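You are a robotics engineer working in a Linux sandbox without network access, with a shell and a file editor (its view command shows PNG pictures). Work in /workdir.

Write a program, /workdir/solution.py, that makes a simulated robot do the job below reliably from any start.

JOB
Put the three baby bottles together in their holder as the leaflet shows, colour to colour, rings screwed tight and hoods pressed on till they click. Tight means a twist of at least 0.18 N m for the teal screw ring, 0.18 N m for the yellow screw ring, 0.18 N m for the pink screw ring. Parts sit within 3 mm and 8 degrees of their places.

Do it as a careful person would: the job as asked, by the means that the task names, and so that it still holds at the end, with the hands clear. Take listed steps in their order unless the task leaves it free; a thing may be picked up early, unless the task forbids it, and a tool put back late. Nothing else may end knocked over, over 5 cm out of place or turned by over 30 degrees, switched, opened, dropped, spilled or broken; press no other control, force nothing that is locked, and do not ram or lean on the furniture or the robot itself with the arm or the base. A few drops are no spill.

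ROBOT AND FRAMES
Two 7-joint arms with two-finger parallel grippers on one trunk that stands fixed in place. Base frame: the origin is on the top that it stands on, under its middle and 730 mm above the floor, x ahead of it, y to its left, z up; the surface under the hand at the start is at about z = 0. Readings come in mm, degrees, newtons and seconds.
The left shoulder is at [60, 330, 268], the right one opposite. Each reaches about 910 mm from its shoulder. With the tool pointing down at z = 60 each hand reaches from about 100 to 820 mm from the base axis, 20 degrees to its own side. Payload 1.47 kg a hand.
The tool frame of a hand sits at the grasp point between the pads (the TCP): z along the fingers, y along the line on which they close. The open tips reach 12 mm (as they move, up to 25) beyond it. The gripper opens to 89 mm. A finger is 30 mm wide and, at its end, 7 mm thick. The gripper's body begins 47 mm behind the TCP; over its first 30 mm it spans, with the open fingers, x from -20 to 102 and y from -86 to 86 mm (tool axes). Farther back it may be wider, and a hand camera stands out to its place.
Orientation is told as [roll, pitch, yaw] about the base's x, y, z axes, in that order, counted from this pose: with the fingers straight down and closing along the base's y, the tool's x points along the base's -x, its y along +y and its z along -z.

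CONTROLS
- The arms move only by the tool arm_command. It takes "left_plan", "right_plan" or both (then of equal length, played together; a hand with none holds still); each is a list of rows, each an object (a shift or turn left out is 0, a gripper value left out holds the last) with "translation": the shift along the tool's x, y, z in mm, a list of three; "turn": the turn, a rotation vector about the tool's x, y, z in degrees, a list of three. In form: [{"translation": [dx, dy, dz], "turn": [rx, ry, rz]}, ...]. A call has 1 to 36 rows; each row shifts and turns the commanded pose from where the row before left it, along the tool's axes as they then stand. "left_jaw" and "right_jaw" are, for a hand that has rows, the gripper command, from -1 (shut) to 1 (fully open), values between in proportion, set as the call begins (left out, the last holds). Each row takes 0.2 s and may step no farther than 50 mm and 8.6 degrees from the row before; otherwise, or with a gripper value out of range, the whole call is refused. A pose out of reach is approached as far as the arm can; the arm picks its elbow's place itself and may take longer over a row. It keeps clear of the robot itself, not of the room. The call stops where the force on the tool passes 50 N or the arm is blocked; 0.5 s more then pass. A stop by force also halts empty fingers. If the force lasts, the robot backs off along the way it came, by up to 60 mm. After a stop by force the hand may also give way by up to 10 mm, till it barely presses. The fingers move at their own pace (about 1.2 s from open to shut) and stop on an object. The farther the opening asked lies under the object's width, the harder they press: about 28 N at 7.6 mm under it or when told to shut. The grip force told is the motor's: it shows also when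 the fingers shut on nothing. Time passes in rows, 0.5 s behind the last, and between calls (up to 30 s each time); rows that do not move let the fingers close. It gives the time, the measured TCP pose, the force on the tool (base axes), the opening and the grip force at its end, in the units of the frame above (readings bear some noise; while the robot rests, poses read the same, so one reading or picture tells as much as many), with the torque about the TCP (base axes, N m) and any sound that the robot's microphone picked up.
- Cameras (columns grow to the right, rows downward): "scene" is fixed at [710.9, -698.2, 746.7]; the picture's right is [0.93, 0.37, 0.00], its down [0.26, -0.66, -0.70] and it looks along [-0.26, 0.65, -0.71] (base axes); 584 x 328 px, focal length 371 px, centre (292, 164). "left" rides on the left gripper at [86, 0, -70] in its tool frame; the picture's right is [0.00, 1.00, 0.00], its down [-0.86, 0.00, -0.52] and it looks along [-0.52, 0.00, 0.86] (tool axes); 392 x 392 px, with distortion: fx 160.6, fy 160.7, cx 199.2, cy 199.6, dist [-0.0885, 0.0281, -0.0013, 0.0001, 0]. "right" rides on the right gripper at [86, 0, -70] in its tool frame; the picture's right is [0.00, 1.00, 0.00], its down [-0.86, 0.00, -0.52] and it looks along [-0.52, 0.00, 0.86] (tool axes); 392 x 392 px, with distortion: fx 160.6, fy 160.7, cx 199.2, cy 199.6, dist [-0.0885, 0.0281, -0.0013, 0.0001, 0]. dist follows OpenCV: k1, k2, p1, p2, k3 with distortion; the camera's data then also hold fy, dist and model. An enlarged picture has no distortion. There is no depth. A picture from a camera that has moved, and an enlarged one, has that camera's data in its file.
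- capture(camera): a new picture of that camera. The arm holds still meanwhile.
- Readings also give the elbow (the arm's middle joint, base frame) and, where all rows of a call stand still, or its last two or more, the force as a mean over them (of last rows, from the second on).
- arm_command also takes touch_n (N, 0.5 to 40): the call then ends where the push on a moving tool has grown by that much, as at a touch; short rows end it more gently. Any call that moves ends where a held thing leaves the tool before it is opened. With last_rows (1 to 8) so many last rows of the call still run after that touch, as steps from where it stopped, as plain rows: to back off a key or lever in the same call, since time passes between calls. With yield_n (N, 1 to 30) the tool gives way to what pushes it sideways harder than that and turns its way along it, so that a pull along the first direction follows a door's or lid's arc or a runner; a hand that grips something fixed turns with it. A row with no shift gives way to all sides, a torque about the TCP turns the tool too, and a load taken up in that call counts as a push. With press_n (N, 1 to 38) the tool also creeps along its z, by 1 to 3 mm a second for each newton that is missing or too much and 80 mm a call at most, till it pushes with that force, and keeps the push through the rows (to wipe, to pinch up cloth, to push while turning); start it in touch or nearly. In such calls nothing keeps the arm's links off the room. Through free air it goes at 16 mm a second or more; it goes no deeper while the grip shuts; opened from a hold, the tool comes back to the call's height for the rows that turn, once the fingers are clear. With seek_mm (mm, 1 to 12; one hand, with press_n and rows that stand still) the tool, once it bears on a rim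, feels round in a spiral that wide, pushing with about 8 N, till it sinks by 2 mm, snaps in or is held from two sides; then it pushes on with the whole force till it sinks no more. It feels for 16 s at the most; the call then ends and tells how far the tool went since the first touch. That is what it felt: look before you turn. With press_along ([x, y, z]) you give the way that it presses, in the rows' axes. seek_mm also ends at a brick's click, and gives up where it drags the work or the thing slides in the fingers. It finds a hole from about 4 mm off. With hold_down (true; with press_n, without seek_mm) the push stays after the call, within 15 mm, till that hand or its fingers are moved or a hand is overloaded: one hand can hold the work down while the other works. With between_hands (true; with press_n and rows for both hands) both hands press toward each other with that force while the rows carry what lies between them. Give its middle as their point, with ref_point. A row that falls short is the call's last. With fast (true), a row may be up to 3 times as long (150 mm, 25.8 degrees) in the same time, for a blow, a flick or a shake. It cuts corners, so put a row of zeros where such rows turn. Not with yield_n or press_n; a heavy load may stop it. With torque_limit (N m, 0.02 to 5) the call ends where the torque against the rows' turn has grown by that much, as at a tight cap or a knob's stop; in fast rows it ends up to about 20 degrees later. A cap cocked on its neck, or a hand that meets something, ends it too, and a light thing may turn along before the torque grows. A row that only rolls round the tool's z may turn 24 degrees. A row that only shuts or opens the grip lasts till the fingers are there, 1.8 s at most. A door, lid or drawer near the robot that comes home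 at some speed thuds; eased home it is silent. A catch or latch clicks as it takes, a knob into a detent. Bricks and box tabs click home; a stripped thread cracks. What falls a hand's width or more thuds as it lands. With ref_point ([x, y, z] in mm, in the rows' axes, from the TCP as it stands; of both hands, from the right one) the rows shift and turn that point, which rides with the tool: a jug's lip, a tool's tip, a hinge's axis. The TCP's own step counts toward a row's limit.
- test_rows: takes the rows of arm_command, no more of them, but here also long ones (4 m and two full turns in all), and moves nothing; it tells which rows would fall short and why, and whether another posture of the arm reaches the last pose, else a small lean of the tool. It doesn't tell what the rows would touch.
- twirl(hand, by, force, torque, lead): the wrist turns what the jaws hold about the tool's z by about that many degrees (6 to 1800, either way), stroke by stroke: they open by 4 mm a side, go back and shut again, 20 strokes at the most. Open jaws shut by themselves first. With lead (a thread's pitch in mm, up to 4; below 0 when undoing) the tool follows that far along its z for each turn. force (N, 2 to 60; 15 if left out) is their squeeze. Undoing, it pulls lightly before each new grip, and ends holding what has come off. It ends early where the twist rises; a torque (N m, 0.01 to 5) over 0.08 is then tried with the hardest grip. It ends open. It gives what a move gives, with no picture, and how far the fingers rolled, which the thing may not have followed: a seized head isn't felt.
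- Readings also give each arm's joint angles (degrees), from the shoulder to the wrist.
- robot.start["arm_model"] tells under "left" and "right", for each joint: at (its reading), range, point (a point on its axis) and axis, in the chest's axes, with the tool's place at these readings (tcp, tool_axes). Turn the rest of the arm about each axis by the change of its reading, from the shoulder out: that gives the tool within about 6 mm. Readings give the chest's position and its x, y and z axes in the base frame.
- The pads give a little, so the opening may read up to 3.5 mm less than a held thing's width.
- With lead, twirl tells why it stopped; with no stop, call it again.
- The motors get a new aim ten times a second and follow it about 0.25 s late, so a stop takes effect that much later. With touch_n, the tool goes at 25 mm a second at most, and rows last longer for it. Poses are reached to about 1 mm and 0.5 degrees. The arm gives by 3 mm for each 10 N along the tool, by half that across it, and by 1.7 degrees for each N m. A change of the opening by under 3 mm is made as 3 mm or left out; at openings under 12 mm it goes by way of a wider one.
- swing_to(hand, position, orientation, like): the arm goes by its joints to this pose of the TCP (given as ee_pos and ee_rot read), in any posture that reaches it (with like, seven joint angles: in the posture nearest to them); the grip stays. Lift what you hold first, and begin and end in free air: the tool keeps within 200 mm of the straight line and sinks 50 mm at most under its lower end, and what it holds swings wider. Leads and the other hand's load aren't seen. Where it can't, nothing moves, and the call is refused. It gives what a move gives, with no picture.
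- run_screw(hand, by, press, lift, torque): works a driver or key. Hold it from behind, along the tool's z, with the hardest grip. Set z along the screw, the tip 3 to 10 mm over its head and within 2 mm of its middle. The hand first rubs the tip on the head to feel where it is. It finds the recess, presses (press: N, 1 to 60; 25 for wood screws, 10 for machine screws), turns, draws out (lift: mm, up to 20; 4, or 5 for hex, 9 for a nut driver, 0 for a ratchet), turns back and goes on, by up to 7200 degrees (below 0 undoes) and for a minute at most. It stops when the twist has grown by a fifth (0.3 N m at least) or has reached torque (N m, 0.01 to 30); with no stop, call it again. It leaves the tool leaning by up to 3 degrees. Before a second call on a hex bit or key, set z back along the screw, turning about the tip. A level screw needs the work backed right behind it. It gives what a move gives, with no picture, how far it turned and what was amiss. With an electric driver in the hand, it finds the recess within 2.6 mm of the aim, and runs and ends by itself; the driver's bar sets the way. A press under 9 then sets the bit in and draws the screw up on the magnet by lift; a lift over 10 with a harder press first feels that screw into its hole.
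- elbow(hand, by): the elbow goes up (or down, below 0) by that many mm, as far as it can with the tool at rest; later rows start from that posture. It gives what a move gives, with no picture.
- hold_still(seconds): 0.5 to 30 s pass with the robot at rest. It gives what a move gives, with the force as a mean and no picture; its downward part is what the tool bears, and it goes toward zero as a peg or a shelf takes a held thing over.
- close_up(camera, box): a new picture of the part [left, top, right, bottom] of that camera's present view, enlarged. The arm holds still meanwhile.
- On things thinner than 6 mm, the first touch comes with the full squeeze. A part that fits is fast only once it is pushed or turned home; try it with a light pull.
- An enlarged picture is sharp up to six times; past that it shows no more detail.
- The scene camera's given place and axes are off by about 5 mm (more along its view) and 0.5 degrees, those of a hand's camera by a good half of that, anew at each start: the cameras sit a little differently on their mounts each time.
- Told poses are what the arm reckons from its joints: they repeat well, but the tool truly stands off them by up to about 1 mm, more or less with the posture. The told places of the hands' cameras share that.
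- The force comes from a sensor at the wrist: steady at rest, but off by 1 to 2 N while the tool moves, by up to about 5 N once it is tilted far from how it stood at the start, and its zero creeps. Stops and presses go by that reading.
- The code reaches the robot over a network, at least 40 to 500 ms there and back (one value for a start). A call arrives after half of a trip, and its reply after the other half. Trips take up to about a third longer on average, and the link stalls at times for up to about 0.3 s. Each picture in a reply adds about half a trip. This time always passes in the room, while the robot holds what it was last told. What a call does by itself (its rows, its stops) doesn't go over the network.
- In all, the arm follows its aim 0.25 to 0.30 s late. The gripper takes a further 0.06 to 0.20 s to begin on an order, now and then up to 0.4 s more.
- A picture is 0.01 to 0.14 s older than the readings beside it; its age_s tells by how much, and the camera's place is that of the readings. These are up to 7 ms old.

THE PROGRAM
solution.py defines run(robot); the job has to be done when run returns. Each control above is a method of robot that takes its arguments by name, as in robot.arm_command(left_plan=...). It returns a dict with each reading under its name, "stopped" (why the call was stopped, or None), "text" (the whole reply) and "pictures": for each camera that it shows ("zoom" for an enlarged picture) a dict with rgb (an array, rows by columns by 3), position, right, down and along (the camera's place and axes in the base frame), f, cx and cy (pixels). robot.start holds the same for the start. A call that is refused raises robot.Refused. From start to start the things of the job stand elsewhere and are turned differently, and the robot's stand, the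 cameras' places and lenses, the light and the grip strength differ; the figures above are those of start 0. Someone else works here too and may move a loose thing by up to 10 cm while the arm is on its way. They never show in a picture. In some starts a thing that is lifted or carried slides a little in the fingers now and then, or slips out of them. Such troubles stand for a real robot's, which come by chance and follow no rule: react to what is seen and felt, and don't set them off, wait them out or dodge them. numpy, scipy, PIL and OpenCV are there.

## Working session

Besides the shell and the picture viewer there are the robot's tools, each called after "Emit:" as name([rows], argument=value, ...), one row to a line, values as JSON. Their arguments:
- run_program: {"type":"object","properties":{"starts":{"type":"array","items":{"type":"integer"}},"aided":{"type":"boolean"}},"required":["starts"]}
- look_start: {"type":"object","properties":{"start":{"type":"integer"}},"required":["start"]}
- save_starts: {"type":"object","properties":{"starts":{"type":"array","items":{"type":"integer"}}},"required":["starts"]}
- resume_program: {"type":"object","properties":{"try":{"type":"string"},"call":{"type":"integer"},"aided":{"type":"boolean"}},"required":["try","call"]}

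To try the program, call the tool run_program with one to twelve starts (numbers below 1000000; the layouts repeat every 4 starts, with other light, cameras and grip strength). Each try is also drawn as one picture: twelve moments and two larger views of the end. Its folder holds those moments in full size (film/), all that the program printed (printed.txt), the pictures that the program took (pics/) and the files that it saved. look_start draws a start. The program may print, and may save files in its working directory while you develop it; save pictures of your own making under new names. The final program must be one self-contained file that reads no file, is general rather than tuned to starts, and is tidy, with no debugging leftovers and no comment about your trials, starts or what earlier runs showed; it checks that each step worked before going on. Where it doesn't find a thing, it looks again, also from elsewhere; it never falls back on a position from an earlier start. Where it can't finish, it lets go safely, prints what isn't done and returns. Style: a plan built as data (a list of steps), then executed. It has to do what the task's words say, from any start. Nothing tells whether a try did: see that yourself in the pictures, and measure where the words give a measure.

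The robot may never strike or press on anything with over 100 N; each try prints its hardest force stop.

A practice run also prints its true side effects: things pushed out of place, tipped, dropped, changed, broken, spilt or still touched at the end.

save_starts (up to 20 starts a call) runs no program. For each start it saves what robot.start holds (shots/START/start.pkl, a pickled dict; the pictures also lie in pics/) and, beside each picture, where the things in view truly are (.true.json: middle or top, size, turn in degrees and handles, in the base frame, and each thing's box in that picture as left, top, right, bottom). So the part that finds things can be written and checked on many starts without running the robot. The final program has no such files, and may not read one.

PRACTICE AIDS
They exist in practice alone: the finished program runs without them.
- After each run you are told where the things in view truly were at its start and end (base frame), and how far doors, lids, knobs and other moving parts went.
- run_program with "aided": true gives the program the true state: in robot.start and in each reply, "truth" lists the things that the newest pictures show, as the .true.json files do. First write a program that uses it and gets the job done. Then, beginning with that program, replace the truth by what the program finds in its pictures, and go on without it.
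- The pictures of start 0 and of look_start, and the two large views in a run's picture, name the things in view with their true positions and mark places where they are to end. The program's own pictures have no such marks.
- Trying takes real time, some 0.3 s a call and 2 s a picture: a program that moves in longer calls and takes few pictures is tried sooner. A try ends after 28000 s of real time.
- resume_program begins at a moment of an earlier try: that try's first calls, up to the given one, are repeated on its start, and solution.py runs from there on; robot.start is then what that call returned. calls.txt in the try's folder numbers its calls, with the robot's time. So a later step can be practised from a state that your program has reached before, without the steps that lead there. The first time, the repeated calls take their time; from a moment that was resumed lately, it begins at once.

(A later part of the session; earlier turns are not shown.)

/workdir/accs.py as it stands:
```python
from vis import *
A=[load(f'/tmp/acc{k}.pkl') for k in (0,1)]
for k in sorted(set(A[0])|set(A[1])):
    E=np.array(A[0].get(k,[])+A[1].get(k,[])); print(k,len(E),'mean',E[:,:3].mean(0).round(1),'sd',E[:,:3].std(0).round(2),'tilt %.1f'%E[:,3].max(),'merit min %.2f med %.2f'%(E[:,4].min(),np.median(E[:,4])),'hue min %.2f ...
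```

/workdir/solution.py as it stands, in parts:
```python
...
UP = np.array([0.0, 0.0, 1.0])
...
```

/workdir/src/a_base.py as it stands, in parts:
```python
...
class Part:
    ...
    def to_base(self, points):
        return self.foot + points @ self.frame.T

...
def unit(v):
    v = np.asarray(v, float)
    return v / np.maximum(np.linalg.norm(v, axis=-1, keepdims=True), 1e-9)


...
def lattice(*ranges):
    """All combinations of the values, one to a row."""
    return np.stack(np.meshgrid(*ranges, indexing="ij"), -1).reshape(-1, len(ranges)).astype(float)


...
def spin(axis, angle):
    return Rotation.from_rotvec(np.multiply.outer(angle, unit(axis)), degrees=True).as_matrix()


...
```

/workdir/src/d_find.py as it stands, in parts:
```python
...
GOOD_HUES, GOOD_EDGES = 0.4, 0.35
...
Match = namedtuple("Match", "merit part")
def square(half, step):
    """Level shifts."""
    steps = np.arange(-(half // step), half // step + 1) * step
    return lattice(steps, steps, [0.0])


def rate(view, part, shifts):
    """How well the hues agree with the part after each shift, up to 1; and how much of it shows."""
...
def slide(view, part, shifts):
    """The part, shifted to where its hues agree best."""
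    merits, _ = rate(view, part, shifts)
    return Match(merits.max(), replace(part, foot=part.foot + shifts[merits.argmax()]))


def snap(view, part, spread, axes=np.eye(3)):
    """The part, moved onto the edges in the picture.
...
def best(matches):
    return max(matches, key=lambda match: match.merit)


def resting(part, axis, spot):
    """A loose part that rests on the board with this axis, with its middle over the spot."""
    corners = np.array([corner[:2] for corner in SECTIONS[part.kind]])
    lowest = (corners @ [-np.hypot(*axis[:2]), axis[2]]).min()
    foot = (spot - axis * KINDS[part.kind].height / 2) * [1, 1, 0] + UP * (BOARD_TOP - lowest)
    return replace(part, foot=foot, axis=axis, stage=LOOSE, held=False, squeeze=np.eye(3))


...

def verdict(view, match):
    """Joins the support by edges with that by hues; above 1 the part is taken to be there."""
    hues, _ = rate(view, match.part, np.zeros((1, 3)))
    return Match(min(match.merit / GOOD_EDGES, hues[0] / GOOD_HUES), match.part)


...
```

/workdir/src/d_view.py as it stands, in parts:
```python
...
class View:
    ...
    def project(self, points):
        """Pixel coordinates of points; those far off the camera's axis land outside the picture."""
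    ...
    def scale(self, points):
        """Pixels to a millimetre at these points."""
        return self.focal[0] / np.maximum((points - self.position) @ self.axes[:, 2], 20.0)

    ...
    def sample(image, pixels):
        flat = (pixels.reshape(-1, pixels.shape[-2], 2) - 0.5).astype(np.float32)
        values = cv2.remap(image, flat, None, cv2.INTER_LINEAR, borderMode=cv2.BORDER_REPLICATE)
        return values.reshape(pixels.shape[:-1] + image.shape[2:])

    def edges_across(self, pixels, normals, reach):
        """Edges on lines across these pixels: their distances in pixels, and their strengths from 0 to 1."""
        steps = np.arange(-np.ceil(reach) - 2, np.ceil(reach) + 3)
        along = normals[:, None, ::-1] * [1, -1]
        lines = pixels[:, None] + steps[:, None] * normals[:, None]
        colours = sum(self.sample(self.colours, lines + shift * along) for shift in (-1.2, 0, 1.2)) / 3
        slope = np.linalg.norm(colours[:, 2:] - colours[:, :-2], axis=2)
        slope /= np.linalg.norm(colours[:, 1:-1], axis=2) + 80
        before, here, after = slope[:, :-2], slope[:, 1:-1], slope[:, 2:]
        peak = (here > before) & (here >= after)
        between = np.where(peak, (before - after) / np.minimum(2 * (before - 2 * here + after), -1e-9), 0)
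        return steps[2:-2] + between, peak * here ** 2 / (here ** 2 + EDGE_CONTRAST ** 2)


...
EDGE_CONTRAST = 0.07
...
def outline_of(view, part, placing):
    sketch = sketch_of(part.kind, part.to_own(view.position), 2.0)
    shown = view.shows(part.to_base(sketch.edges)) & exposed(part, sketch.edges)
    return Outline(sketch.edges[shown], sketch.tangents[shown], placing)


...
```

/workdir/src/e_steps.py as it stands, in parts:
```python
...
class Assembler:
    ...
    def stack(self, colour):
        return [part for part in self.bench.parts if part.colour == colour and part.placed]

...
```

View /workdir/pics/m.png

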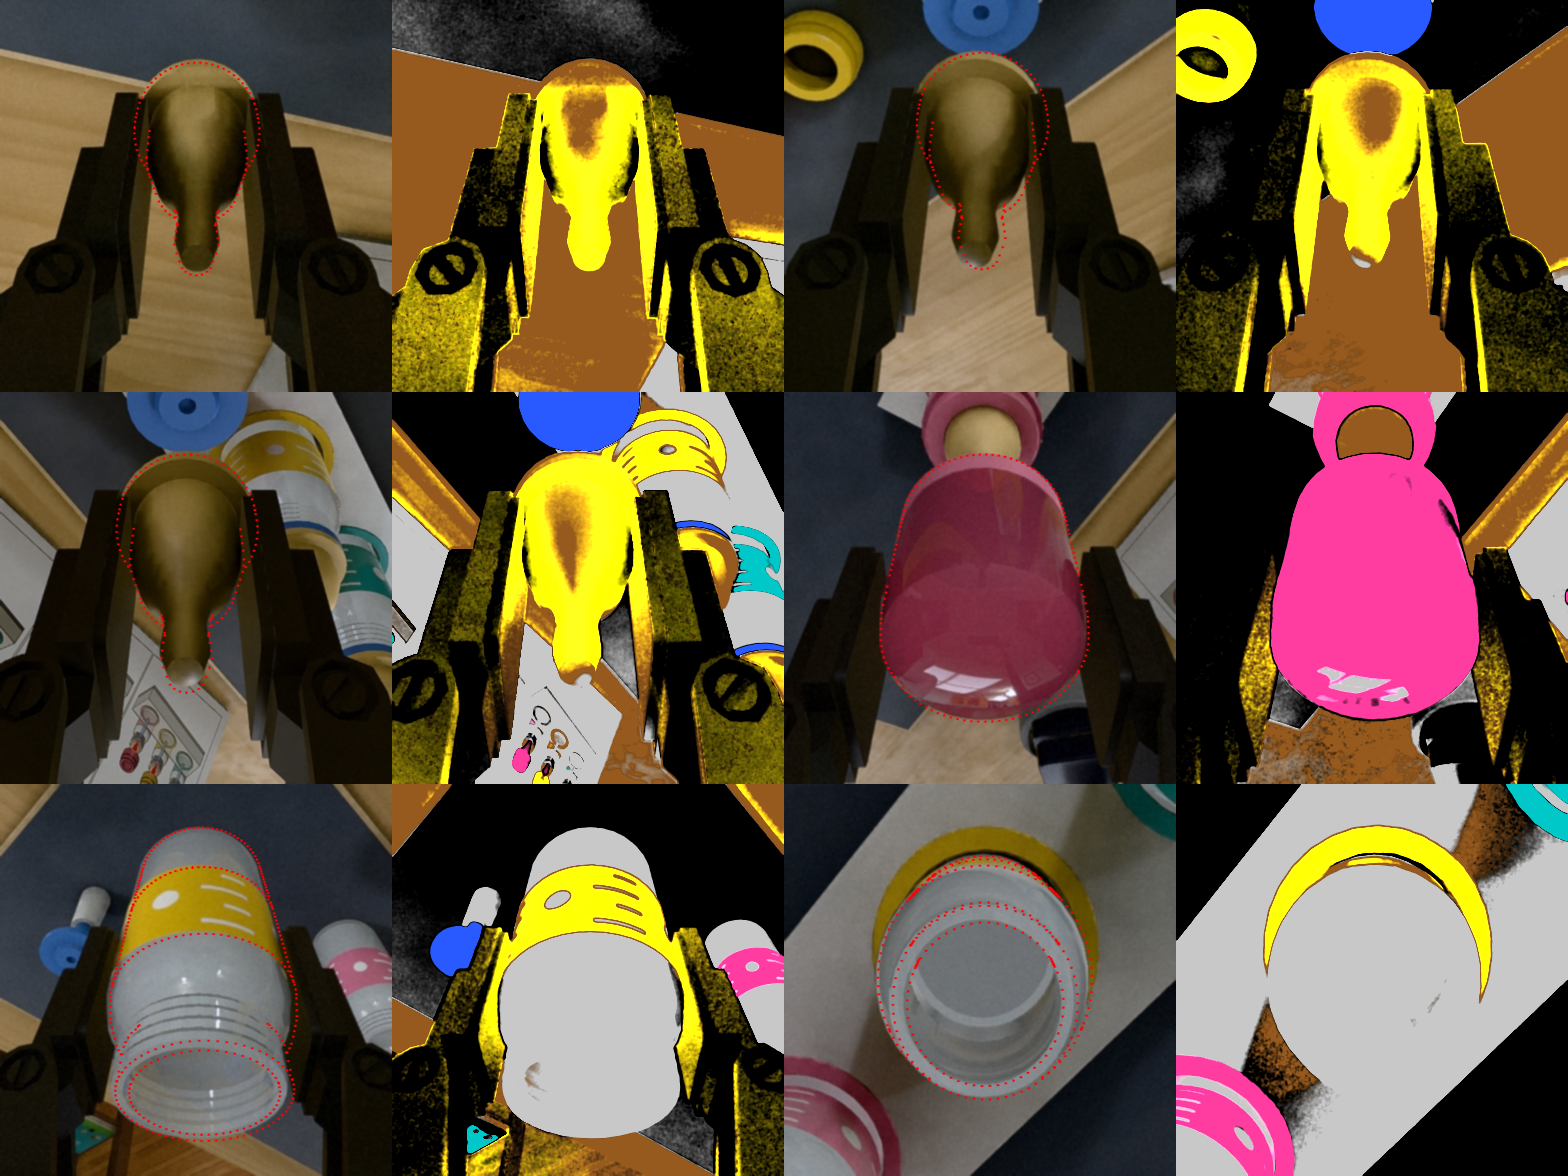

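```bash
cd /workdir; python3 - <<'E'
s=open('src/d_view.py').read()
s=s.replace('''    def edges_across(self''','''    def edge_strengths(self, pixels, normals, blur):
        """How plain an edge with these normals shows at each pixel or about blur pixels from it, from 0 to 1."""
        slopes = np.stack(np.gradient(self.colours, axis=(1, 0)), 2) * 2
        slopes /= np.linalg.norm(self.colours, axis=2)[..., None, None] + 80
        products = (slopes[:, :, [0, 0, 1]] * slopes[:, :, [0, 1, 1]]).sum(3)
        products /= (products[..., 0] + products[..., 2])[..., None] + EDGE_CONTRAST ** 2
        products = self.sample(cv2.GaussianBlur(products, (0, 0), blur), pixels)
        x, y = normals.T
        return products[..., 0] * (x * x - 0.3) + products[..., 1] * 2 * x * y + products[..., 2] * (y * y - 0.3)

    def edges_across(self''')
open('src/d_view.py','w').write(s)
s=open('src/d_find.py').read()
a=s.index("def verdict")
s=s[:a]+'''def trace(view, part, shifts):
    """The part, after those three of the shifts that lay most of its outline on edges; no two are alike."""
    points, tangents, _ = outline_of(view, part, None)
    if not len(points):
        return [part]
    pixels = view.project(part.to_base(points))
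    normals = unit((view.project(part.to_base(points + 0.1 * tangents)) - pixels)[:, ::-1] * [1, -1])
    pixels = view.project(part.to_base(points) + shifts[:, None])
    merits, found = view.edge_strengths(pixels, normals, 0.6 * view.scale(part.middle)).mean(1), []
    for _ in range(3):
        shift = shifts[merits.argmax()]
        found.append(replace(part, foot=part.foot + shift))
        merits[np.linalg.norm(shifts - shift, axis=1) < 3] = -1
    return found


def verdict(view, match):
    """Joins the support by edges with that by hues; above 1 the part is taken to be there."""
    hues, _ = rate(view, match.part, np.zeros((1, 3)))
    return Match(min(match.merit / GOOD_EDGES, hues[0] / GOOD_HUES), match.part)


def fit_resting(view, part, reach):
    """Fits a part that rests within reach of where it is thought to be."""
    near = slide(view, part, square(reach, 3.0)).part
    if part.upright:
        starts = [near, *trace(view, part, square(reach, 1.2))]
        return verdict(view, best(snap(view, start, (2, 2, 0.3, 0, 0, 0, 0)) for start in starts))
    turned = [resting(part, spin(UP, turn) @ part.axis, near.middle) for turn in np.arange(-30.0, 31.0, 10.0)]
    starts = sorted((slide(view, pose, square(6, 1.5)) for pose in turned), key=lambda match: -match.merit)[:3]
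    return verdict(view, best(snap(view, start.part, (3, 3, 1.5, 3, 3, 6, 0)) for start in starts))


def fit_seated(view, part):
    """Fits a part that has been set on another, and may have caught somewhat higher."""
    starts = [part, *trace(view, part, lattice(np.arange(-4, 5), np.arange(-4, 5), np.arange(-1, 14)))]
    return verdict(view, best(snap(view, start, (1.5, 1.5, 1.5, 2, 2, 0, 0)) for start in starts))


def fit_held(view, part, axes):
    """Fits a part that is between the jaws of a tool with these axes, and may have slid or tipped there."""
    starts = [part, *trace(view, part, lattice(np.arange(-5, 6), [-1, 0, 1], np.arange(-4, 15)) @ axes.T)]
    match = best(snap(view, start, (2, 1, 2, 0.7, 2.5, 0, 2.5), axes) for start in starts)
    return Match(match.merit / GOOD_EDGES, match.part)
'''
open('src/d_find.py','w').write(s)
E
(python3 acc3.py 0 0 > /tmp/o0 2>&1 &  python3 acc3.py 1 0 > /tmp/o1 2>&1; wait); cat /tmp/o0 /tmp/o1; python3 accs.py
```

```text
dir/runs/025_start4/d0131_hold_vent.pkl vent [ 2.1 -2.   1.1] tilt 1.1 m 1.91 hue 0.94 shown 1.00
dir/runs/025_start7/d0118_hold_vent.pkl vent [ 2.2 -2.3 -0.1] tilt 1.0 m 1.77 hue 0.93 shown 1.00
dir/runs/025_start9/d0435_locate_hood.pkl teal hood [ 2.1  1.4 -3.9] tilt 0.5 m 1.49 hue 0.85 shown 1.00
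('base', 'bottle') 12 mean [ 0.2 -0.1 -0.1] sd [0.43 0.53 0.05] tilt 0.0 merit min 1.46 med 1.64 hue min 0.69 med 0.75 shown 1.00 t 0.22
('base', 'hole') 12 mean [0.1 0.  0.1] sd [0.29 0.45 0.04] tilt 0.0 merit min 1.07 med 1.73 hue min 0.74 med 0.94 shown 0.98 t 0.14
('base', 'nipple') 10 mean [ 0.5  0.2 -0.1] sd [0.42 0.41 0.02] tilt 0.0 merit min 1.36 med 1.50 hue min 0.72 med 0.94 shown 1.00 t 0.14
('base', 'ring') 8 mean [ 0.2  0.  -0. ] sd [0.51 0.5  0.03] tilt 0.0 merit min 1.51 med 1.58 hue min 0.70 med 0.72 shown 0.92 t 0.16
('base', 'vent') 11 mean [ 0.4  0.1 -0.1] sd [0.42 0.57 0.01] tilt 0.0 merit min 1.61 med 1.82 hue min 1.00 med 1.00 shown 1.00 t 0.14
('hold', 'bottle') 22 mean [ 0.3 -0.3 -0.2] sd [0.43 0.44 0.37] tilt 0.5 merit min 1.36 med 1.56 hue min 0.67 med 0.82 shown 0.99 t 0.20
('hold', 'hood') 16 mean [ 0.2  0.2 -0.9] sd [0.64 0.56 0.36] tilt 1.1 merit min 1.94 med 2.05 hue min 0.82 med 0.90 shown 1.00 t 0.14
('hold', 'nipple') 20 mean [ 0.5  0.1 -1. ] sd [0.67 0.47 0.38] tilt 1.0 merit min 1.74 med 2.17 hue min 0.08 med 0.54 shown 0.87 t 0.13
('hold', 'ring') 16 mean [ 0.1  0.2 -0.9] sd [0.56 0.72 0.46] tilt 0.8 merit min 1.52 med 1.62 hue min 0.78 med 0.98 shown 0.92 t 0.15
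('hold', 'vent') 20 mean [ 0.1 -0.3 -0.6] sd [1.07 1.1  0.83] tilt 1.3 merit min 1.59 med 1.87 hue min 0.93 med 0.97 shown 1.00 t 0.14
('loose', 'bottle') 13 mean [ 0.1 -0.5 -0.1] sd [0.56 0.44 0.07] tilt 0.0 merit min 1.68 med 1.85 hue min 0.85 med 0.87 shown 1.00 t 0.23
('loose', 'hood') 8 mean [-0.2  0.2  0. ] sd [0.63 0.5  0.04] tilt 0.0 merit min 2.20 med 2.32 hue min 0.92 med 0.97 shown 1.00 t 0.15
('loose', 'nipple') 12 mean [ 0.3 -0.1 -0. ] sd [0.71 0.53 0.03] tilt 0.0 merit min 1.80 med 2.02 hue min 0.90 med 0.95 shown 1.00 t 0.15
('loose', 'ring') 8 mean [ 0.2 -0.1 -0.1] sd [0.54 0.39 0.04] tilt 0.0 merit min 1.85 med 1.95 hue min 0.83 med 0.95 shown 1.00 t 0.17
('loose', 'vent') 9 mean [ 0.4 -0.3 -0. ] sd [0.61 0.61 0.02] tilt 0.0 merit min 2.13 med 2.24 hue min 1.00 med 1.00 shown 1.00 t 0.14
('near', 'bottle') 7 mean [ 0.7 -0.6 -0. ] sd [0.52 0.72 0.16] tilt 0.0 merit min 1.45 med 1.76 hue min 0.82 med 0.90 shown 1.00 t 0.21
('near', 'hood') 8 mean [ 0.1  0.2 -0.2] sd [0.67 0.4  0.04] tilt 0.0 merit min 1.60 med 1.84 hue min 0.86 med 0.96 shown 1.00 t 0.15
('near', 'nipple') 7 mean [ 0.7  0.1 -0.1] sd [1.16 0.5  0.05] tilt 0.0 merit min 1.74 med 1.90 hue min 0.75 med 0.84 shown 1.00 t 0.14
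('near', 'ring') 7 mean [ 0.1  0.2 -0.3] sd [0.43 0.56 0.09] tilt 0.0 merit min 1.65 med 1.76 hue min 0.94 med 0.99 shown 1.00 t 0.16
('near', 'vent') 10 mean [ 0.6 -0.7 -0.1] sd [0.47 0.71 0.04] tilt 0.0 merit min 1.61 med 1.85 hue min 1.00 med 1.00 shown 1.00 t 0.14
('seat', 'bottle') 12 mean [ 0.3 -0.1  0.2] sd [0.37 0.5  0.21] tilt 0.3 merit min 1.33 med 1.49 hue min 0.71 med 0.79 shown 0.88 t 0.23
('seat', 'hood') 13 mean [ 0.3  0.3 -0.9] sd [0.78 0.58 1.05] tilt 1.1 merit min 1.49 med 1.68 hue min 0.79 med 0.85 shown 1.00 t 0.16
('seat', 'nipple') 10 mean [ 0.6 -0.2 -0.2] sd [0.54 0.53 0.34] tilt 0.2 merit min 1.85 med 1.98 hue min 0.77 med 0.91 shown 1.00 t 0.14
('seat', 'ring') 27 mean [ 0.3  0.1 -0.8] sd [0.6  0.54 0.46] tilt 2.6 merit min 1.49 med 1.69 hue min 0.71 med 0.92 shown 0.87 t 0.18
('seat', 'vent') 9 mean [ 0.5 -0.2 -0.7] sd [0.44 0.66 0.35] tilt 0.7 merit min 1.91 med 2.04 hue min 1.00 med 1.00 shown 1.00 t 0.15
```

```bash
cd /workdir; python3 - <<'E'
s=open('src/d_find.py').read()
a=s.index("def verdict")
s=s[:a]+'''def snap_best(view, starts, spread, axes=np.eye(3)):
    """Snaps from each of the starts; the first is the likeliest, and wins a close contest."""
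    first, *others = (snap(view, start, spread, axes) for start in starts)
    return best([Match(first.merit + 0.025, first.part), *others])


'''+s[a:]
s=s.replace("verdict(view, best(snap(view, start, (2, 2, 0.3, 0, 0, 0, 0)) for start in starts))","verdict(view, snap_best(view, starts, (2, 2, 0.3, 0, 0, 0, 0)))")
s=s.replace("verdict(view, best(snap(view, start.part, (3, 3, 1.5, 3, 3, 6, 0)) for start in starts))","verdict(view, snap_best(view, [start.part for start in starts], (3, 3, 1.5, 3, 3, 6, 0)))")
s=s.replace("verdict(view, best(snap(view, start, (1.5, 1.5, 1.5, 2, 2, 0, 0)) for start in starts))","verdict(view, snap_best(view, starts, (1.5, 1.5, 1.5, 2, 2, 0, 0)))")
s=s.replace("match = best(snap(view, start, (2, 1, 2, 0.7, 2.5, 0, 2.5), axes) for start in starts)","match = snap_best(view, starts, (1.2, 1, 2, 0.7, 2.5, 0, 2.5), axes)")
open('src/d_find.py','w').write(s)
E
(python3 acc3.py 0 1 > /tmp/o0 2>&1 &  python3 acc3.py 1 1 > /tmp/o1 2>&1; wait); cat /tmp/o0 /tmp/o1; python3 accs.py | grep -E "hold|seat|hole"; grep -n "calib" *.py | head
```

```text
dir/runs/025_start8/d0224_locate_nipple.pkl nipple [ 1.4  0.5 -0.2] tilt 0.0 m 0.92 hue 0.37 shown 1.00
dir/runs/025_start7/d0150_locate_nipple.pkl nipple [ 2.6 -0.6 -0.1] tilt 0.0 m 1.90 hue 0.84 shown 1.00
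('base', 'hole') 11 mean [0.2 0.1 0.1] sd [0.57 0.51 0.06] tilt 0.0 merit min 1.16 med 1.59 hue min 0.85 med 0.98 shown 0.98 t 0.14
('hold', 'bottle') 22 mean [ 0.4 -0.3 -0.2] sd [0.51 0.52 0.39] tilt 0.5 merit min 1.43 med 1.65 hue min 0.67 med 0.82 shown 1.00 t 0.20
('hold', 'hood') 15 mean [-0.1  0.2 -0.9] sd [0.6  0.58 0.33] tilt 1.3 merit min 1.54 med 2.02 hue min 0.83 med 0.89 shown 1.00 t 0.14
('hold', 'nipple') 19 mean [ 0.3  0.1 -1. ] sd [0.72 0.62 0.59] tilt 1.3 merit min 1.60 med 2.10 hue min 0.07 med 0.47 shown 0.88 t 0.13
('hold', 'ring') 16 mean [ 0.2  0.2 -0.7] sd [0.53 0.53 0.39] tilt 0.6 merit min 1.48 med 1.65 hue min 0.70 med 0.97 shown 0.94 t 0.16
('hold', 'vent') 19 mean [ 0.1  0.  -0.8] sd [0.91 0.61 0.45] tilt 1.3 merit min 1.68 med 1.92 hue min 0.94 med 0.97 shown 1.00 t 0.14
('seat', 'bottle') 8 mean [ 0.6 -0.2  0.1] sd [0.4  0.63 0.37] tilt 0.2 merit min 1.50 med 1.55 hue min 0.70 med 0.73 shown 0.89 t 0.24
('seat', 'hood') 15 mean [-0.2  0.  -0.9] sd [0.83 0.55 0.52] tilt 1.4 merit min 1.46 med 1.91 hue min 0.77 med 0.86 shown 1.00 t 0.17
('seat', 'nipple') 9 mean [ 0.4  0.  -0.2] sd [0.54 0.45 0.33] tilt 0.5 merit min 1.70 med 1.98 hue min 0.79 med 0.93 shown 1.00 t 0.14
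('seat', 'ring') 30 mean [ 0.2  0.1 -1. ] sd [0.49 0.48 0.48] tilt 2.6 merit min 1.50 med 1.75 hue min 0.71 med 0.96 shown 0.84 t 0.18
('seat', 'vent') 12 mean [ 0.1 -0.3 -0.9] sd [0.43 0.56 0.32] tilt 0.6 merit min 1.87 med 2.03 hue min 1.00 med 1.00 shown 1.00 t 0.15
acc.py:4:C=load('calib.pkl'); S=defaultdict(list); rng=np.random.default_rng(0)
acc2.py:4:C=load('calib.pkl'); S=defaultdict(list)
acc3.py:3:CAL=load('calib.pkl'); rng=np.random.default_rng(0); R=defaultdict(list)
acc3.py:5:    d=load(f); h=d['hand']; tint=tint_of(load([g for g in files(run,'calib') if load(g)['hand']==h][0])['pic']['rgb']) if (run,h) not in TINT else TINT[run,h]; TINT[run,h]=tint
col.py:4:C=load('calib.pkl'); S=defaultdict(list); W={}
col.py:11:    for f in files(r,'calib')+files(r,'locate_*')[::2]+files(r,'hold_[bvr]*')[::2]:
col.py:13:        if 'calib' in f:
fit1.py:5:    D=[d for d in map(load,files(run,'calib')) if d['hand']==hand]; V=[view_of(d) for d in D]
fit2.py:3:C=load('calib.pkl'); kind=sys.argv[1]
solution.py:1035:                s.keep(s.robot.close_up(camera=hand,box=[float(x) for x in np.r_[m-half,m+half]]),"calib",hand=hand)
```

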